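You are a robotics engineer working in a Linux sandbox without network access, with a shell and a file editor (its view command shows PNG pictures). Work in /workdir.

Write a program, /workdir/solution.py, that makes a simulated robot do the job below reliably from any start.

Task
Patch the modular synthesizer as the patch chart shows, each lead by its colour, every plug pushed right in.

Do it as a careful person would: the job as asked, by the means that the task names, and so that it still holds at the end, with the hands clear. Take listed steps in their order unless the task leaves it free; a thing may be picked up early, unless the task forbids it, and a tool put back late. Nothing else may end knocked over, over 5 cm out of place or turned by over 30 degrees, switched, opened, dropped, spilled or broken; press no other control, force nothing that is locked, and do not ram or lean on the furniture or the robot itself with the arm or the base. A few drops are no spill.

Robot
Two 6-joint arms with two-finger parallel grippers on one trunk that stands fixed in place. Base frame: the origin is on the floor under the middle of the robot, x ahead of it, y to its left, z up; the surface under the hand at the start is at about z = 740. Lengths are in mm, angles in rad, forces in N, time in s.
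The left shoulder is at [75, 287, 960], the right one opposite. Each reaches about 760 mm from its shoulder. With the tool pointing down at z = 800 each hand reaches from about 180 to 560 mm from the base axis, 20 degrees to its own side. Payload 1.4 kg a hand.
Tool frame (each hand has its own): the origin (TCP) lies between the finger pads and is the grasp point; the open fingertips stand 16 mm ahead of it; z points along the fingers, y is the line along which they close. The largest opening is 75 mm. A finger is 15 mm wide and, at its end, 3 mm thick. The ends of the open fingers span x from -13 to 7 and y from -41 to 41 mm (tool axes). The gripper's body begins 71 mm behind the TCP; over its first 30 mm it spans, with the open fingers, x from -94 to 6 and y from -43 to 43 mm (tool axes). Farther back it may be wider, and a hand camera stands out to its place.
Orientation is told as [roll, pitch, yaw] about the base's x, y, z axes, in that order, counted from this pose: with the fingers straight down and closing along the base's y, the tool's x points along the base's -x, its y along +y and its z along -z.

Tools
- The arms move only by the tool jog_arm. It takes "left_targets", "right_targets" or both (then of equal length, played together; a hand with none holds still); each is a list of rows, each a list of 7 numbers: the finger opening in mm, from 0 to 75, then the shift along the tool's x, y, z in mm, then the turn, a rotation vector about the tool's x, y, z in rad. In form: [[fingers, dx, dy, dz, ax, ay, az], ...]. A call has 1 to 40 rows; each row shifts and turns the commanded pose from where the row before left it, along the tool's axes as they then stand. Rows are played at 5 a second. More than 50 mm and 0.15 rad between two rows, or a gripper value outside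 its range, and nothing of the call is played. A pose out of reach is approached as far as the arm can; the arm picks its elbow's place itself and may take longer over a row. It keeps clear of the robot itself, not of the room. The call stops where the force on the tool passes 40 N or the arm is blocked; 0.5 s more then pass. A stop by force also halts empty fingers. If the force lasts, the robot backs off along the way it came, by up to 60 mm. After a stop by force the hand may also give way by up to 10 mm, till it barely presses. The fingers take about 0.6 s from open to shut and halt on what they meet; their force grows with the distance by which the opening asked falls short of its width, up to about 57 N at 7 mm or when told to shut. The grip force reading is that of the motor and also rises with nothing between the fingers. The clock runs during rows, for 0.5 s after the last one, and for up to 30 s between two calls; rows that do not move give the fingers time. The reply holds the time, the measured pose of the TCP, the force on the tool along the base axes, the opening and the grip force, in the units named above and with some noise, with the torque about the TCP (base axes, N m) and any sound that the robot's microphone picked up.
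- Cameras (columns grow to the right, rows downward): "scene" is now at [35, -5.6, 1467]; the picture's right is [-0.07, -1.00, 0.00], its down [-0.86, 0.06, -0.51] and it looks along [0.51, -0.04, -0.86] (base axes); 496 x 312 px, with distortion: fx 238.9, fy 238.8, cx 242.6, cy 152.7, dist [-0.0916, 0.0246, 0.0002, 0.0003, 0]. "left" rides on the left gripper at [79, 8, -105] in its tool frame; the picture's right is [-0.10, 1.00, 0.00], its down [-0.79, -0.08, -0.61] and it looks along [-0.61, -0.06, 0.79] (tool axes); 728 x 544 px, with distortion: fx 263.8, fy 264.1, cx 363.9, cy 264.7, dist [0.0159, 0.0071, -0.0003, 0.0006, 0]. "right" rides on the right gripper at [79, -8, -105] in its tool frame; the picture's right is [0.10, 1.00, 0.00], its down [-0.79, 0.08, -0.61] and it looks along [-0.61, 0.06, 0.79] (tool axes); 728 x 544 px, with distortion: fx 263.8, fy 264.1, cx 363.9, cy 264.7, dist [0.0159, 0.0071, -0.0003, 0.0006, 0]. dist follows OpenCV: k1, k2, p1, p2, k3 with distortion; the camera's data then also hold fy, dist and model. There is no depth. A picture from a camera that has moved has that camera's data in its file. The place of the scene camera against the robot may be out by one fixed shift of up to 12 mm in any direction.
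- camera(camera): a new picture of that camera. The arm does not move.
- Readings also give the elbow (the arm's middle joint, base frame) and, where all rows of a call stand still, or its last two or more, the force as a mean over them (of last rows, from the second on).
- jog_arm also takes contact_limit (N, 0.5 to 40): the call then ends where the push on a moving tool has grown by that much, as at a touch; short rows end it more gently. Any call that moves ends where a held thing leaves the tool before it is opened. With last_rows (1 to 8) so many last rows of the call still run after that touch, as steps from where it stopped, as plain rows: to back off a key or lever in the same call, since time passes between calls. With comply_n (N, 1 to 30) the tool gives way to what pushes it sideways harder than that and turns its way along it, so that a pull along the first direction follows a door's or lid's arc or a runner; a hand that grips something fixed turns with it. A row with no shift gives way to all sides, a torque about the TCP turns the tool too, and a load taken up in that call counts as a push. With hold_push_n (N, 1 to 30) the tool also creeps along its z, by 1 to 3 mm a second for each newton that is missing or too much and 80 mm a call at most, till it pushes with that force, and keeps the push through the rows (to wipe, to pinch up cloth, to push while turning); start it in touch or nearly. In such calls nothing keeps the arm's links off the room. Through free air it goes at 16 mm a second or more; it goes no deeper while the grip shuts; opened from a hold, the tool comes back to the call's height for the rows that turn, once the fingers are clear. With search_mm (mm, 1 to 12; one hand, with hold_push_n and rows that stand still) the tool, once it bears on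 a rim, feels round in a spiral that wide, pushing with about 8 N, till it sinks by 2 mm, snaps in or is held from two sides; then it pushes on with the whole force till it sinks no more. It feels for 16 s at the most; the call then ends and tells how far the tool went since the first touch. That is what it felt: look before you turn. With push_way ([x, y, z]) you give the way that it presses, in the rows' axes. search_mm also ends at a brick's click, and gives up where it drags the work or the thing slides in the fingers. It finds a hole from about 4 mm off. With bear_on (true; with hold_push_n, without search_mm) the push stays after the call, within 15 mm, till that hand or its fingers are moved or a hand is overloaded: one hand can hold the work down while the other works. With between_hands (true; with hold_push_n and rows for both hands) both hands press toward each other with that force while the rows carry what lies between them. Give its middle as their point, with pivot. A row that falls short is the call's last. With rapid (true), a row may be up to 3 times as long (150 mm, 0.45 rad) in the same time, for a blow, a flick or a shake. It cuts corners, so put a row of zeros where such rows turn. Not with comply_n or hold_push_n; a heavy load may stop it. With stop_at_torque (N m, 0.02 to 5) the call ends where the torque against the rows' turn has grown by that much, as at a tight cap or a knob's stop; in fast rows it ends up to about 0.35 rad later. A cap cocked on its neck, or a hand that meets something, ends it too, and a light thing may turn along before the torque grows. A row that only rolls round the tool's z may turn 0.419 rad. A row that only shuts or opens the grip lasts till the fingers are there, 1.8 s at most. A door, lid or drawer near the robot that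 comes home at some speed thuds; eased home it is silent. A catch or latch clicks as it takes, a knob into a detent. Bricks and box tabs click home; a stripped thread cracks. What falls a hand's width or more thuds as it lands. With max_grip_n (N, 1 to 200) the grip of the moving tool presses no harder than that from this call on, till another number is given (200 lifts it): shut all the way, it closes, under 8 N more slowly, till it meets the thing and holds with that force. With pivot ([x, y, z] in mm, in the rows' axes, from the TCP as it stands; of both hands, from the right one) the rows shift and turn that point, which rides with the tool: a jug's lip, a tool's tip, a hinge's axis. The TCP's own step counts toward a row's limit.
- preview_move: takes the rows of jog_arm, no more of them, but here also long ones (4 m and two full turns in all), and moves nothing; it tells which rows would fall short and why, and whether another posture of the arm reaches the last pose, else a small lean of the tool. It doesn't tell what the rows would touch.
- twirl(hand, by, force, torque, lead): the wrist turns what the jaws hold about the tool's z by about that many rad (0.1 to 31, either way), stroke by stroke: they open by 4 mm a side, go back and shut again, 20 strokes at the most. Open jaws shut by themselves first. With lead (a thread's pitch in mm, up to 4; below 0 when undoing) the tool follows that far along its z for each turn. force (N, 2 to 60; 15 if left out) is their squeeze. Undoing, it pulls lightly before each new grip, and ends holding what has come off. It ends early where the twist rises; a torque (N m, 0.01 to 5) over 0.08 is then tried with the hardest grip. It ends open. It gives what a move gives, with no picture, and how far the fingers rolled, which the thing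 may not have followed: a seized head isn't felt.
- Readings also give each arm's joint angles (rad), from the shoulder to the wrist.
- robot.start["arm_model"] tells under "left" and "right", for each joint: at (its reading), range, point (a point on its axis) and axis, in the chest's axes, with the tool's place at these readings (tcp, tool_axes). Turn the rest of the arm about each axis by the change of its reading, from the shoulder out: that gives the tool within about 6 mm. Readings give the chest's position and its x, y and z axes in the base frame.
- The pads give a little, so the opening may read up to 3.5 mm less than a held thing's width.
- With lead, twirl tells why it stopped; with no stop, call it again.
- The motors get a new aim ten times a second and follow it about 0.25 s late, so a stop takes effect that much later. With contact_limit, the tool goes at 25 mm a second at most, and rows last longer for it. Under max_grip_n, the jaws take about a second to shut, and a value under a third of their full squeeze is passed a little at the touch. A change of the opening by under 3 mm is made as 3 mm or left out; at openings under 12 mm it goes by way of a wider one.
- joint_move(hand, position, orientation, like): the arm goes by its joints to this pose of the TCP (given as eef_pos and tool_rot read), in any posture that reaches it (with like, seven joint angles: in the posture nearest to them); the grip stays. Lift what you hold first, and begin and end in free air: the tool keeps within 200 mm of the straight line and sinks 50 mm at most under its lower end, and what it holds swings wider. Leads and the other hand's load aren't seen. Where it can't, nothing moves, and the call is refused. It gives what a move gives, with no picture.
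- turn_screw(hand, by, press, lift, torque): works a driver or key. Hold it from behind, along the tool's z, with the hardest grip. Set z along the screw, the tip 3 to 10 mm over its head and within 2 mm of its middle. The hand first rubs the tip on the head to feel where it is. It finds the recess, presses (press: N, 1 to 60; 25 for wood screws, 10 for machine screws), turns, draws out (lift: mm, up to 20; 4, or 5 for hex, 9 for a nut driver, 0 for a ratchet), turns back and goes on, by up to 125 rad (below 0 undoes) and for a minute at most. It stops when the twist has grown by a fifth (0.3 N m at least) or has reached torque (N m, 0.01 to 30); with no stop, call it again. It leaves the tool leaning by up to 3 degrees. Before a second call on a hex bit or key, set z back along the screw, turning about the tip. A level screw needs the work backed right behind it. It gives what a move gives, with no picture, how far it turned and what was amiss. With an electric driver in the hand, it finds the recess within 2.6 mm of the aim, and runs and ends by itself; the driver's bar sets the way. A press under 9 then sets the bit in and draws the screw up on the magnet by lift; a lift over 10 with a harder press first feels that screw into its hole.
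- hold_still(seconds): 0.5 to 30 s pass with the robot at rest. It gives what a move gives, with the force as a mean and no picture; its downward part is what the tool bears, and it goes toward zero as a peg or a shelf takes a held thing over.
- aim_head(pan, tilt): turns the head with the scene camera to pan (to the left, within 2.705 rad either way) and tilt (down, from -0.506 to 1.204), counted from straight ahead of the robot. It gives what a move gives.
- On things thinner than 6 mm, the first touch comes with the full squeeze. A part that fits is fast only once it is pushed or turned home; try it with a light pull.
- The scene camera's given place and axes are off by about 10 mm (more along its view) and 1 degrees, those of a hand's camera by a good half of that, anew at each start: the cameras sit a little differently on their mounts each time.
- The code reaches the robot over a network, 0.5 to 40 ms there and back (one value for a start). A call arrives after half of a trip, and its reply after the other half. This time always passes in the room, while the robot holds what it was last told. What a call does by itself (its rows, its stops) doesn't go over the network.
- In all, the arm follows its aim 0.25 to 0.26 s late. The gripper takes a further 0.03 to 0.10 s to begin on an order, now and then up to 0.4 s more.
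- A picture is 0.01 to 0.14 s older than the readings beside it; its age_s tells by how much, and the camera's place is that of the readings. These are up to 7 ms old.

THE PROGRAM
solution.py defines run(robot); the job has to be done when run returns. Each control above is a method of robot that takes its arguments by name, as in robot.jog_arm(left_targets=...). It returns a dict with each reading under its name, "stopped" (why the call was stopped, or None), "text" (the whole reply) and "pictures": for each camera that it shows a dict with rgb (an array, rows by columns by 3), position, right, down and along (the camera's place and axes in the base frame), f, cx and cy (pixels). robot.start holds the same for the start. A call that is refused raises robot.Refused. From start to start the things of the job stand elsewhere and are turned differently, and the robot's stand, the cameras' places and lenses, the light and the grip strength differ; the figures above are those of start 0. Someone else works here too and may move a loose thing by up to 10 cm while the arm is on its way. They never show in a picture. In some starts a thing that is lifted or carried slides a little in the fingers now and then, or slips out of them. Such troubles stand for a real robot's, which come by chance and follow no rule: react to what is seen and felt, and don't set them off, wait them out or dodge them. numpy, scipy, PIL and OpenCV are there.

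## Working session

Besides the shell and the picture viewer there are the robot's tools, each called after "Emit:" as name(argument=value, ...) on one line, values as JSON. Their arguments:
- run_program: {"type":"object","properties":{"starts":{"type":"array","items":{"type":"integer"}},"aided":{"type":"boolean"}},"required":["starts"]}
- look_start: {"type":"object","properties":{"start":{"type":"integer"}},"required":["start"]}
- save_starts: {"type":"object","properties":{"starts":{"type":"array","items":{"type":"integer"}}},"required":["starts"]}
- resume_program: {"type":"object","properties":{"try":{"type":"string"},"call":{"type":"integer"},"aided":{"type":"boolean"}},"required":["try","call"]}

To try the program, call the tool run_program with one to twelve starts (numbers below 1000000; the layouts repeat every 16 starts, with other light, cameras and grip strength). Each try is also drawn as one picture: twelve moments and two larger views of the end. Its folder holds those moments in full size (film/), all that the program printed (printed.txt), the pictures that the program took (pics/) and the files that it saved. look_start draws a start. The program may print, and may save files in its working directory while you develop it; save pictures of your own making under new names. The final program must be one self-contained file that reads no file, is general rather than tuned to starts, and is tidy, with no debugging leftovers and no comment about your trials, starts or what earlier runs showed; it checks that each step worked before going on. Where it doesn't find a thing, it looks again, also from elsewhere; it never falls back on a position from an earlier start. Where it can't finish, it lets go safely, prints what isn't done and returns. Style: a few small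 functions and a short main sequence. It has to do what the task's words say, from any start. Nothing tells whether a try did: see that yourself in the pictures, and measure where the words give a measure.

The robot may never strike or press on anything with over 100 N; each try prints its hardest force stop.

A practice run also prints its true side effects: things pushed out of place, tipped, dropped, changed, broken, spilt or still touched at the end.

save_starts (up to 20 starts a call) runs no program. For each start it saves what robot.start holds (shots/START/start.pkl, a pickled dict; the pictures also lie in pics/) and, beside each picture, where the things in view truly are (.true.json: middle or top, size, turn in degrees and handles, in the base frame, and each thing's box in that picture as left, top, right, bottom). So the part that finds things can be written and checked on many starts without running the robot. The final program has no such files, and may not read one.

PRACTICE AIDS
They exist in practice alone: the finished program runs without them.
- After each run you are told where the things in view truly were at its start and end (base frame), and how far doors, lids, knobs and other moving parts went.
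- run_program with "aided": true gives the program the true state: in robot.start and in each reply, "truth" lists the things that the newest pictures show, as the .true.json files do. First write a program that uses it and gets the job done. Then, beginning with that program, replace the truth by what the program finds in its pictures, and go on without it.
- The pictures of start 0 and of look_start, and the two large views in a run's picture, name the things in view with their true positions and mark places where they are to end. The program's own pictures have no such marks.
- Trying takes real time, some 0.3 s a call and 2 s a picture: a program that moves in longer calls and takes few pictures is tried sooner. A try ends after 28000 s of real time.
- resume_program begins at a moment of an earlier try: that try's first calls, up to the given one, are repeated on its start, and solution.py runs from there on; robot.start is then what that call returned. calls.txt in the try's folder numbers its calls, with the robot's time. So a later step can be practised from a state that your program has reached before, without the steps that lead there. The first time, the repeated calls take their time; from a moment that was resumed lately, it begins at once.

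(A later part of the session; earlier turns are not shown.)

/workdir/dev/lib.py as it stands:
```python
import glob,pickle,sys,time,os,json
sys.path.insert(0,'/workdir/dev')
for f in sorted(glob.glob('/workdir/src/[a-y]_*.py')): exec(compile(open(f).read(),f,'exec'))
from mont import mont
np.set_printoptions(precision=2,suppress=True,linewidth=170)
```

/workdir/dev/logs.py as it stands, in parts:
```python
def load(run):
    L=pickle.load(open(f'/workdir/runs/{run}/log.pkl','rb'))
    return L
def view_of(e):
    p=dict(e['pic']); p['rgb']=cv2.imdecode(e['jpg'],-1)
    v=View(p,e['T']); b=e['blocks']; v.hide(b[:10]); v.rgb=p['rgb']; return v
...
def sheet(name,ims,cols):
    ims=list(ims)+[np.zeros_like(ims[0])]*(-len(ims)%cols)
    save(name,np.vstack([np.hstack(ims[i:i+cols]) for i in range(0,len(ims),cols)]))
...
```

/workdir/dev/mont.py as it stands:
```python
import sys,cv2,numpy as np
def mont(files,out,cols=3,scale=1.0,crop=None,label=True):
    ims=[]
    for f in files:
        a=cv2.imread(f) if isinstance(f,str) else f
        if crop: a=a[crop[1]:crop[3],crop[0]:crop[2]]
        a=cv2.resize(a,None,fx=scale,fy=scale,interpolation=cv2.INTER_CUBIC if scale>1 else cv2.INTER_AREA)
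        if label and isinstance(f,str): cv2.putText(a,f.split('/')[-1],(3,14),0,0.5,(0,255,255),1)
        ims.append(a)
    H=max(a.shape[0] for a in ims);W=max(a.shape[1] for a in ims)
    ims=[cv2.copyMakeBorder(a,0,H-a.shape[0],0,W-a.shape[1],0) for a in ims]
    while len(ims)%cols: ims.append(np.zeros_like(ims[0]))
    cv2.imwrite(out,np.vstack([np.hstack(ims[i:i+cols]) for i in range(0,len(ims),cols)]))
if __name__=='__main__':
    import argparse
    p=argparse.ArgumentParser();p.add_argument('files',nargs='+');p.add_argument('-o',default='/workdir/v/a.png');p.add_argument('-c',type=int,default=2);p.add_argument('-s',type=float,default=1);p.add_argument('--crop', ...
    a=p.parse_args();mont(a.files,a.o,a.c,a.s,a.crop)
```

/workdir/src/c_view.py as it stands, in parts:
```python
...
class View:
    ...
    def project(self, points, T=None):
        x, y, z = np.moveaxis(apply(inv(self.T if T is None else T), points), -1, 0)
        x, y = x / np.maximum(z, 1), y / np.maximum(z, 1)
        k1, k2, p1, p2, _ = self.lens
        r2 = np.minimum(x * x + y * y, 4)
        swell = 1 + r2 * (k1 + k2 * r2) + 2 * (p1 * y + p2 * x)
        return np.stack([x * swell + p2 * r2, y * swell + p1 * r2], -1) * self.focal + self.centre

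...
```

Emit:
resume_program(try="019_start1", call=48, aided=true)

```text
start 1: the program ran to its end; ended at 205 s after 55 calls; force stops 0; side effects: sy red lead b is still touched; picture: runs/021_start1/film.png
truly, at the start (base frame, mm): red patch lead middle [388.0, -167.0, 743.0]; red plug middle [406.0, -262.0, 745.0], turned 178.0 degrees; red plug middle [364.0, -261.0, 745.0], turned 178.0 degrees; yellow patch lead middle [347.0, -24.0, 743.0]; yellow plug middle [348.0, 73.0, 745.0], turned -14.0 degrees; yellow plug middle [389.0, 63.0, 745.0], turned -14.0 degrees; blue patch lead middle [624.0, -79.0, 743.0]; blue plug middle [678.0, -160.0, 745.0], turned -158.0 degrees; blue plug middle [639.0, -175.0, 745.0], turned -158.0 degrees; green patch lead middle [443.0, 138.0, 765.0]; green plug middle [487.0, 208.0, 745.0], turned -32.0 degrees; green plug middle [522.0, 185.0, 745.0], turned -32.0 degrees; pink patch lead middle [288.0, -70.0, 743.0]; pink plug middle [312.0, -164.0, 745.0], turned -177.0 degrees; pink plug middle [270.0, -165.0, 745.0], turned -178.0 degrees; speed knob middle [308.0, 465.0, 748.0], turned -40.0 degrees
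truly, at the end (base frame, mm): red patch lead middle [519.0, 49.0, 848.0]; red plug middle [440.0, 54.0, 760.0], turned 124.0 degrees; red plug middle [484.0, 87.0, 822.0], turned 133.0 degrees; yellow patch lead middle [347.0, -24.0, 743.0]; yellow plug middle [348.0, 73.0, 745.0], turned -14.0 degrees; yellow plug middle [389.0, 63.0, 745.0], turned -14.0 degrees; blue patch lead middle [624.0, -79.0, 743.0]; blue plug middle [678.0, -160.0, 745.0], turned -158.0 degrees; green patch lead middle [443.0, 138.0, 765.0]; green plug middle [487.0, 208.0, 745.0], turned -32.0 degrees; green plug middle [522.0, 185.0, 745.0], turned -32.0 degrees; pink patch lead middle [288.0, -70.0, 743.0]; pink plug middle [312.0, -164.0, 745.0], turned -177.0 degrees; pink plug middle [270.0, -165.0, 745.0], turned -178.0 degrees; modular synthesizer middle [521.0, -94.0, 770.0], turned -90.0 degrees; full reel middle [490.0, 319.0, 746.0], turned -90.0 degrees
real s 77 cpu 3
```

```bash
cd /workdir && cut -c1-150 runs/021_start1/notes.txt
```

```text
[52 143s] --- drag 4 -1 [7.7 1.1 0.3] [ 6.6  1.5 -1.3]
[53 144s]    6.0 [ 6.6  0.8 -1.2] [-0.2  0.4  4.5]
[54 145s]    5.0 [ 6.5  1.4 -1.4] [ 0.6 -0.8  4.8]
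[55 146s]    4.0 [ 6.5  1.1 -1.5] [1.1 1.3 4.1]
[56 146s]    3.0 [ 6.2  0.9 -1.5] [2.2 1.9 3.2]
[57 147s]    2.0 [ 6.2  1.  -1.5] [1.6 2.  3.4]
[58 148s]    1.0 [ 5.7  0.9 -1.4] [2.8 3.  3.1]
[59 149s]    0.0 [ 5.7  0.8 -1.3] [2.1 3.  3.4]
[60 150s]    -1.0 [ 1.4  1.  -3.7] [3.  2.5 0.1]
[61 151s]    -2.0 [ 1.3  0.8 -3.7] [2.6 2.3 1.8]
[62 152s]    -3.0 [ 1.2  1.  -3.6] [3.6 2.8 0.8]
[63 153s]    -4.0 [ 1.2  1.  -3.6] [2.8 3.5 0.9]
[64 154s]    -5.0 [ 1.1  1.1 -3.4] [4.  4.  1.7]
[65 154s]   look#0 r (46, 55, 0) [-0.1 -0.3  0.2 -0.1  0.   0.6] 3 
[65 154s] [[483.0, 86.0, 813.0, 1]]
[70 164s] --- drag 4 1 [-2.3 -0.3  0. ] [-3.2  0.  -1.4]
[71 165s]    -2.0 [-3.1  0.1 -1.4] [-0.6 -1.7  3.1]
[72 166s]    -1.0 [-3.2 -0.2 -1.4] [-1.2  0.9  3.3]
[73 167s]    0.0 [-3.   0.1 -1.4] [-3.  -1.6  4.1]
[74 168s]    1.0 [-3.  -0.2 -1.4] [-2.4 -1.2  3.8]
[75 168s]    2.0 [-3.   0.1 -1.4] [-2.7 -1.8  4.6]
[76 169s]    3.0 [-3.  -0.5 -1.3] [-3.  -2.5  5.2]
[77 170s]    4.0 [-1.6  0.  -1.3] [-3.9 -2.4  4.3]
[78 171s]    5.0 [-1.   0.1 -1.3] [-3.  -2.2  5.1]
[79 172s]    6.0 [-0.4  0.1 -1.4] [-2.4 -2.8  4.5]
[80 173s]    7.0 [ 1.9  0.8 -3.1] [ 0.1 -0.1  2.4]
[81 174s]    8.0 [ 2.1  0.9 -4.3] [-1.  -1.1  2.8]
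[82 175s]    9.0 [ 2.   0.8 -4.7] [-3.2 -3.   4. ]
[83 175s]   look#1 r (45, 55, 1) [-0.2 -0.1  0.3  0.4  0.1  0.5] 2 
[83 175s] [[484.0, 87.0, 811.0, 3]]
[88 185s] --- drag 8 -1 [8.6 0.1 0.1] [ 6.8  0.8 -2.8]
[89 186s]    6.0 [ 6.8  0.8 -2.8] [1.2 1.8 7.3]
[90 187s]    5.0 [ 6.5  0.9 -3. ] [0.8 1.5 8.4]
[91 188s]    4.0 [ 5.8  1.9 -3.2] [1.3 1.9 5. ]
[92 189s]    3.0 [ 5.9  1.3 -3.4] [0.9 1.4 8.2]
[93 190s]    2.0 [ 5.5  1.6 -4. ] [2.7 3.2 6.6]
[94 191s]   STOP right ['stops so far: 1', 'stopped in row 2 (right hand): the arm was blocked; the commanded pose is now the measured one'] [ 74.2  7
[94 191s]    1.0 [12.3  1.1  4.3] [0.  0.3 0.1]
[95 193s]   STOP right ['stops so far: 2', 'stopped in row 4 (right hand): the arm was blocked; the commanded pose is now the measured one'] [ 74.2  7
[95 193s]    0.0 [10.8  0.9  5.9] [-0.9 -0.8  1.3]
[96 195s]   STOP right ['stops so far: 3', 'stopped in row 4 (right hand): the arm was blocked; the commanded pose is now the measured one'] [ 74.1  7
[96 195s]    -1.0 [ 9.2 -0.   4.2] [-0.3  0.8  0.5]
[97 197s]   STOP right ['stops so far: 4', 'stopped in row 4 (right hand): the arm was blocked; the commanded pose is now the measured one'] [ 74.2  6
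[97 197s]    -2.0 [5.1 1.2 1.9] [-0.6  0.2  0.5]
[98 199s]   STOP right ['stops so far: 5', 'stopped in row 4 (right hand): the arm was blocked; the commanded pose is now the measured one'] [ 74.1  6
[98 199s]    -3.0 [4.8 0.9 1.4] [-0.9 -0.3 -0.5]
[99 200s]   STOP right ['stops so far: 6', 'stopped in row 4 (right hand): the arm was blocked; the commanded pose is now the measured one'] [ 74.1  6
[99 200s]    -4.0 [5.1 1.1 1.2] [-1.3 -0.9  0. ]
[100 202s]   STOP right ['stops so far: 7', 'stopped in row 4 (right hand): the arm was blocked; the commanded pose is now the measured one'] [ 74.1  
[100 202s]    -5.0 [5.2 1.3 1.4] [-0.2  0.2  0.3]
[101 202s]   look#2 r (45, 55, 0) [-0.2 -0.1  0.2  0.3 -0.5 -0.2] 1 
[101 202s] [[485.0, 88.0, 816.0, 1]]
[103 205s]   look#3 r (46, 55, 3) [-0.5 -0.2 -0.1  0.2  0.1 -1. ] 6 
[103 205s] P([ 4.6 0.8 16.7] [85 -3 53] [72])
```

```bash
cd /workdir
cat > solution.py <<'EOF'
import time, os
def run(robot):
    t=time.time()
    for _ in range(3): robot.hold_still(seconds=8)
    print(round(t%1000), round(time.time()%1000), os.getpid())
EOF
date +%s | tail -c 4
```

```text
378
```

Emit:
run_program(starts=[1,2,3], aided=true)

```text
start 1: the program ran to its end; ended at 26 s after 3 calls; force stops 0; side effects: none; picture: runs/022_start1/film.png
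truly, at the start (base frame, mm): red patch lead middle [388.0, -167.0, 743.0]; red plug middle [406.0, -262.0, 745.0], turned 178.0 degrees; red plug middle [364.0, -261.0, 745.0], turned 178.0 degrees; yellow patch lead middle [347.0, -24.0, 743.0]; yellow plug middle [348.0, 73.0, 745.0], turned -14.0 degrees; yellow plug middle [389.0, 63.0, 745.0], turned -14.0 degrees; blue patch lead middle [624.0, -79.0, 743.0]; blue plug middle [678.0, -160.0, 745.0], turned -158.0 degrees; blue plug middle [639.0, -175.0, 745.0], turned -158.0 degrees; green patch lead middle [443.0, 138.0, 765.0]; green plug middle [487.0, 208.0, 745.0], turned -32.0 degrees; green plug middle [522.0, 185.0, 745.0], turned -32.0 degrees; pink patch lead middle [288.0, -70.0, 743.0]; pink plug middle [312.0, -164.0, 745.0], turned -177.0 degrees; pink plug middle [270.0, -165.0, 745.0], turned -178.0 degrees; speed knob middle [308.0, 465.0, 748.0], turned -40.0 degrees
truly, at the end (base frame, mm): red patch lead middle [388.0, -167.0, 743.0]; red plug middle [406.0, -262.0, 745.0], turned 178.0 degrees; red plug middle [364.0, -261.0, 745.0], turned 178.0 degrees; yellow patch lead middle [347.0, -24.0, 743.0]; yellow plug middle [348.0, 73.0, 745.0], turned -14.0 degrees; yellow plug middle [389.0, 63.0, 745.0], turned -14.0 degrees; blue patch lead middle [624.0, -79.0, 743.0]; blue plug middle [678.0, -160.0, 745.0], turned -158.0 degrees; blue plug middle [639.0, -175.0, 745.0], turned -158.0 degrees; green patch lead middle [443.0, 138.0, 765.0]; green plug middle [487.0, 208.0, 745.0], turned -32.0 degrees; green plug middle [522.0, 185.0, 745.0], turned -32.0 degrees; pink patch lead middle [288.0, -70.0, 743.0]; pink plug middle [312.0, -164.0, 745.0], turned -177.0 degrees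; pink plug middle [270.0, -165.0, 745.0], turned -178.0 degrees; speed knob middle [308.0, 465.0, 748.0], turned -40.0 degrees
401 408 3551

start 2: the program ran to its end; ended at 26 s after 3 calls; force stops 0; side effects: none; picture: runs/022_start2/film.png
truly, at the start (base frame, mm): red patch lead middle [440.0, -222.0, 742.0]; red plug middle [503.0, -296.0, 745.0], turned -152.0 degrees; red plug middle [465.0, -315.0, 745.0], turned -152.0 degrees; yellow patch lead middle [321.0, 42.0, 743.0]; yellow plug middle [289.0, 134.0, 745.0], turned 7.0 degrees; yellow plug middle [330.0, 139.0, 745.0], turned 7.0 degrees; blue patch lead middle [694.0, -53.0, 743.0]; blue plug middle [679.0, -151.0, 745.0], turned 152.0 degrees; blue plug middle [642.0, -132.0, 745.0], turned 152.0 degrees; green patch lead middle [384.0, 87.0, 743.0]; green plug middle [362.0, 183.0, 745.0], turned 0.0 degrees; green plug middle [404.0, 183.0, 745.0], turned 0.0 degrees; pink patch lead middle [303.0, -111.0, 743.0]; pink plug middle [345.0, -199.0, 745.0], turned -167.0 degrees; pink plug middle [304.0, -209.0, 745.0], turned -167.0 degrees; speed knob middle [308.0, 465.0, 748.0], turned -40.0 degrees
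truly, at the end (base frame, mm): red patch lead middle [440.0, -222.0, 742.0]; red plug middle [503.0, -296.0, 745.0], turned -152.0 degrees; red plug middle [465.0, -315.0, 745.0], turned -152.0 degrees; yellow patch lead middle [321.0, 42.0, 743.0]; yellow plug middle [289.0, 134.0, 745.0], turned 7.0 degrees; yellow plug middle [330.0, 139.0, 745.0], turned 7.0 degrees; blue patch lead middle [694.0, -53.0, 743.0]; blue plug middle [679.0, -151.0, 745.0], turned 152.0 degrees; blue plug middle [642.0, -132.0, 745.0], turned 152.0 degrees; green patch lead middle [384.0, 87.0, 743.0]; green plug middle [362.0, 183.0, 745.0], turned 0.0 degrees; green plug middle [404.0, 183.0, 745.0], turned 0.0 degrees; pink patch lead middle [303.0, -111.0, 743.0]; pink plug middle [345.0, -199.0, 745.0], turned -167.0 degrees; pink plug middle [304.0, -209.0, 745.0], turned -167.0 degrees; speed knob middle [308.0, 465.0, 748.0], turned -40.0 degrees
401 408 3540

start 3: the program ran to its end; ended at 26 s after 3 calls; force stops 0; side effects: none; picture: runs/022_start3/film.png
truly, at the start (base frame, mm): red patch lead middle [471.0, -162.0, 743.0]; red plug middle [468.0, -257.0, 746.0], turned 167.0 degrees; red plug middle [434.0, -250.0, 745.0], turned 171.0 degrees; yellow patch lead middle [260.0, 160.0, 742.0]; yellow plug middle [288.0, 253.0, 745.0], turned -29.0 degrees; yellow plug middle [325.0, 232.0, 745.0], turned -29.0 degrees; blue patch lead middle [513.0, -146.0, 743.0]; blue plug middle [560.0, -230.0, 745.0], turned -163.0 degrees; blue plug middle [523.0, -242.0, 745.0], turned -164.0 degrees; green patch lead middle [419.0, 107.0, 743.0]; green plug middle [373.0, 192.0, 745.0], turned 16.0 degrees; green plug middle [413.0, 204.0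, 745.0], turned 16.0 degrees; pink patch lead middle [331.0, -151.0, 743.0]; pink plug middle [329.0, -248.0, 745.0], turned 167.0 degrees; pink plug middle [288.0, -238.0, 745.0], turned 167.0 degrees; modular synthesizer middle [525.0, 36.0, 771.0], turned -88.0 degrees
truly, at the end (base frame, mm): red patch lead middle [471.0, -162.0, 743.0]; red plug middle [468.0, -257.0, 746.0], turned 167.0 degrees; red plug middle [434.0, -250.0, 745.0], turned 171.0 degrees; yellow patch lead middle [260.0, 160.0, 742.0]; yellow plug middle [288.0, 253.0, 745.0], turned -29.0 degrees; yellow plug middle [325.0, 232.0, 745.0], turned -29.0 degrees; blue patch lead middle [513.0, -146.0, 743.0]; blue plug middle [560.0, -230.0, 745.0], turned -163.0 degrees; blue plug middle [523.0, -242.0, 745.0], turned -164.0 degrees; green patch lead middle [419.0, 107.0, 743.0]; green plug middle [373.0, 192.0, 745.0], turned 16.0 degrees; green plug middle [413.0, 204.0, 745.0], turned 16.0 degrees; pink patch lead middle [331.0, -151.0, 743.0]; pink plug middle [329.0, -248.0, 745.0], turned 167.0 degrees; pink plug middle [288.0, -238.0, 745.0], turned 167.0 degrees; modular synthesizer middle [525.0, 36.0, 771.0], turned -88.0 degrees
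401 408 3557
```

```bash
cd /workdir
python3 - <<'EOF'
exec(open('/workdir/dev/lib.py').read()); exec(open('/workdir/dev/logs.py').read())
L=load('019_start1')
ims=[]
for i in (18,19,20,21,23,25):
    v=view_of(L[i]); im=v.rgb.copy(); c=v.project(np.array([-80,146,-27.])).astype(int); cv2.circle(im,tuple(int(x) for x in c),25,(255,255,0),1)
    ims.append(cv2.resize(im[::-1,::-1],None,fx=.68,fy=.68,interpolation=cv2.INTER_AREA)); print(i, v.T[:3,3])
sheet('a.png',ims,3)
EOF
```

```text
18 [-167.98   51.44   36.19]
19 [-240.23  -14.65  220.93]
20 [-110.8    24.19  220.3 ]
21 [-267.92 -200.91  229.91]
23 [-242.97  196.75  215.11]
25 [-252.84  165.49   19.36]
```

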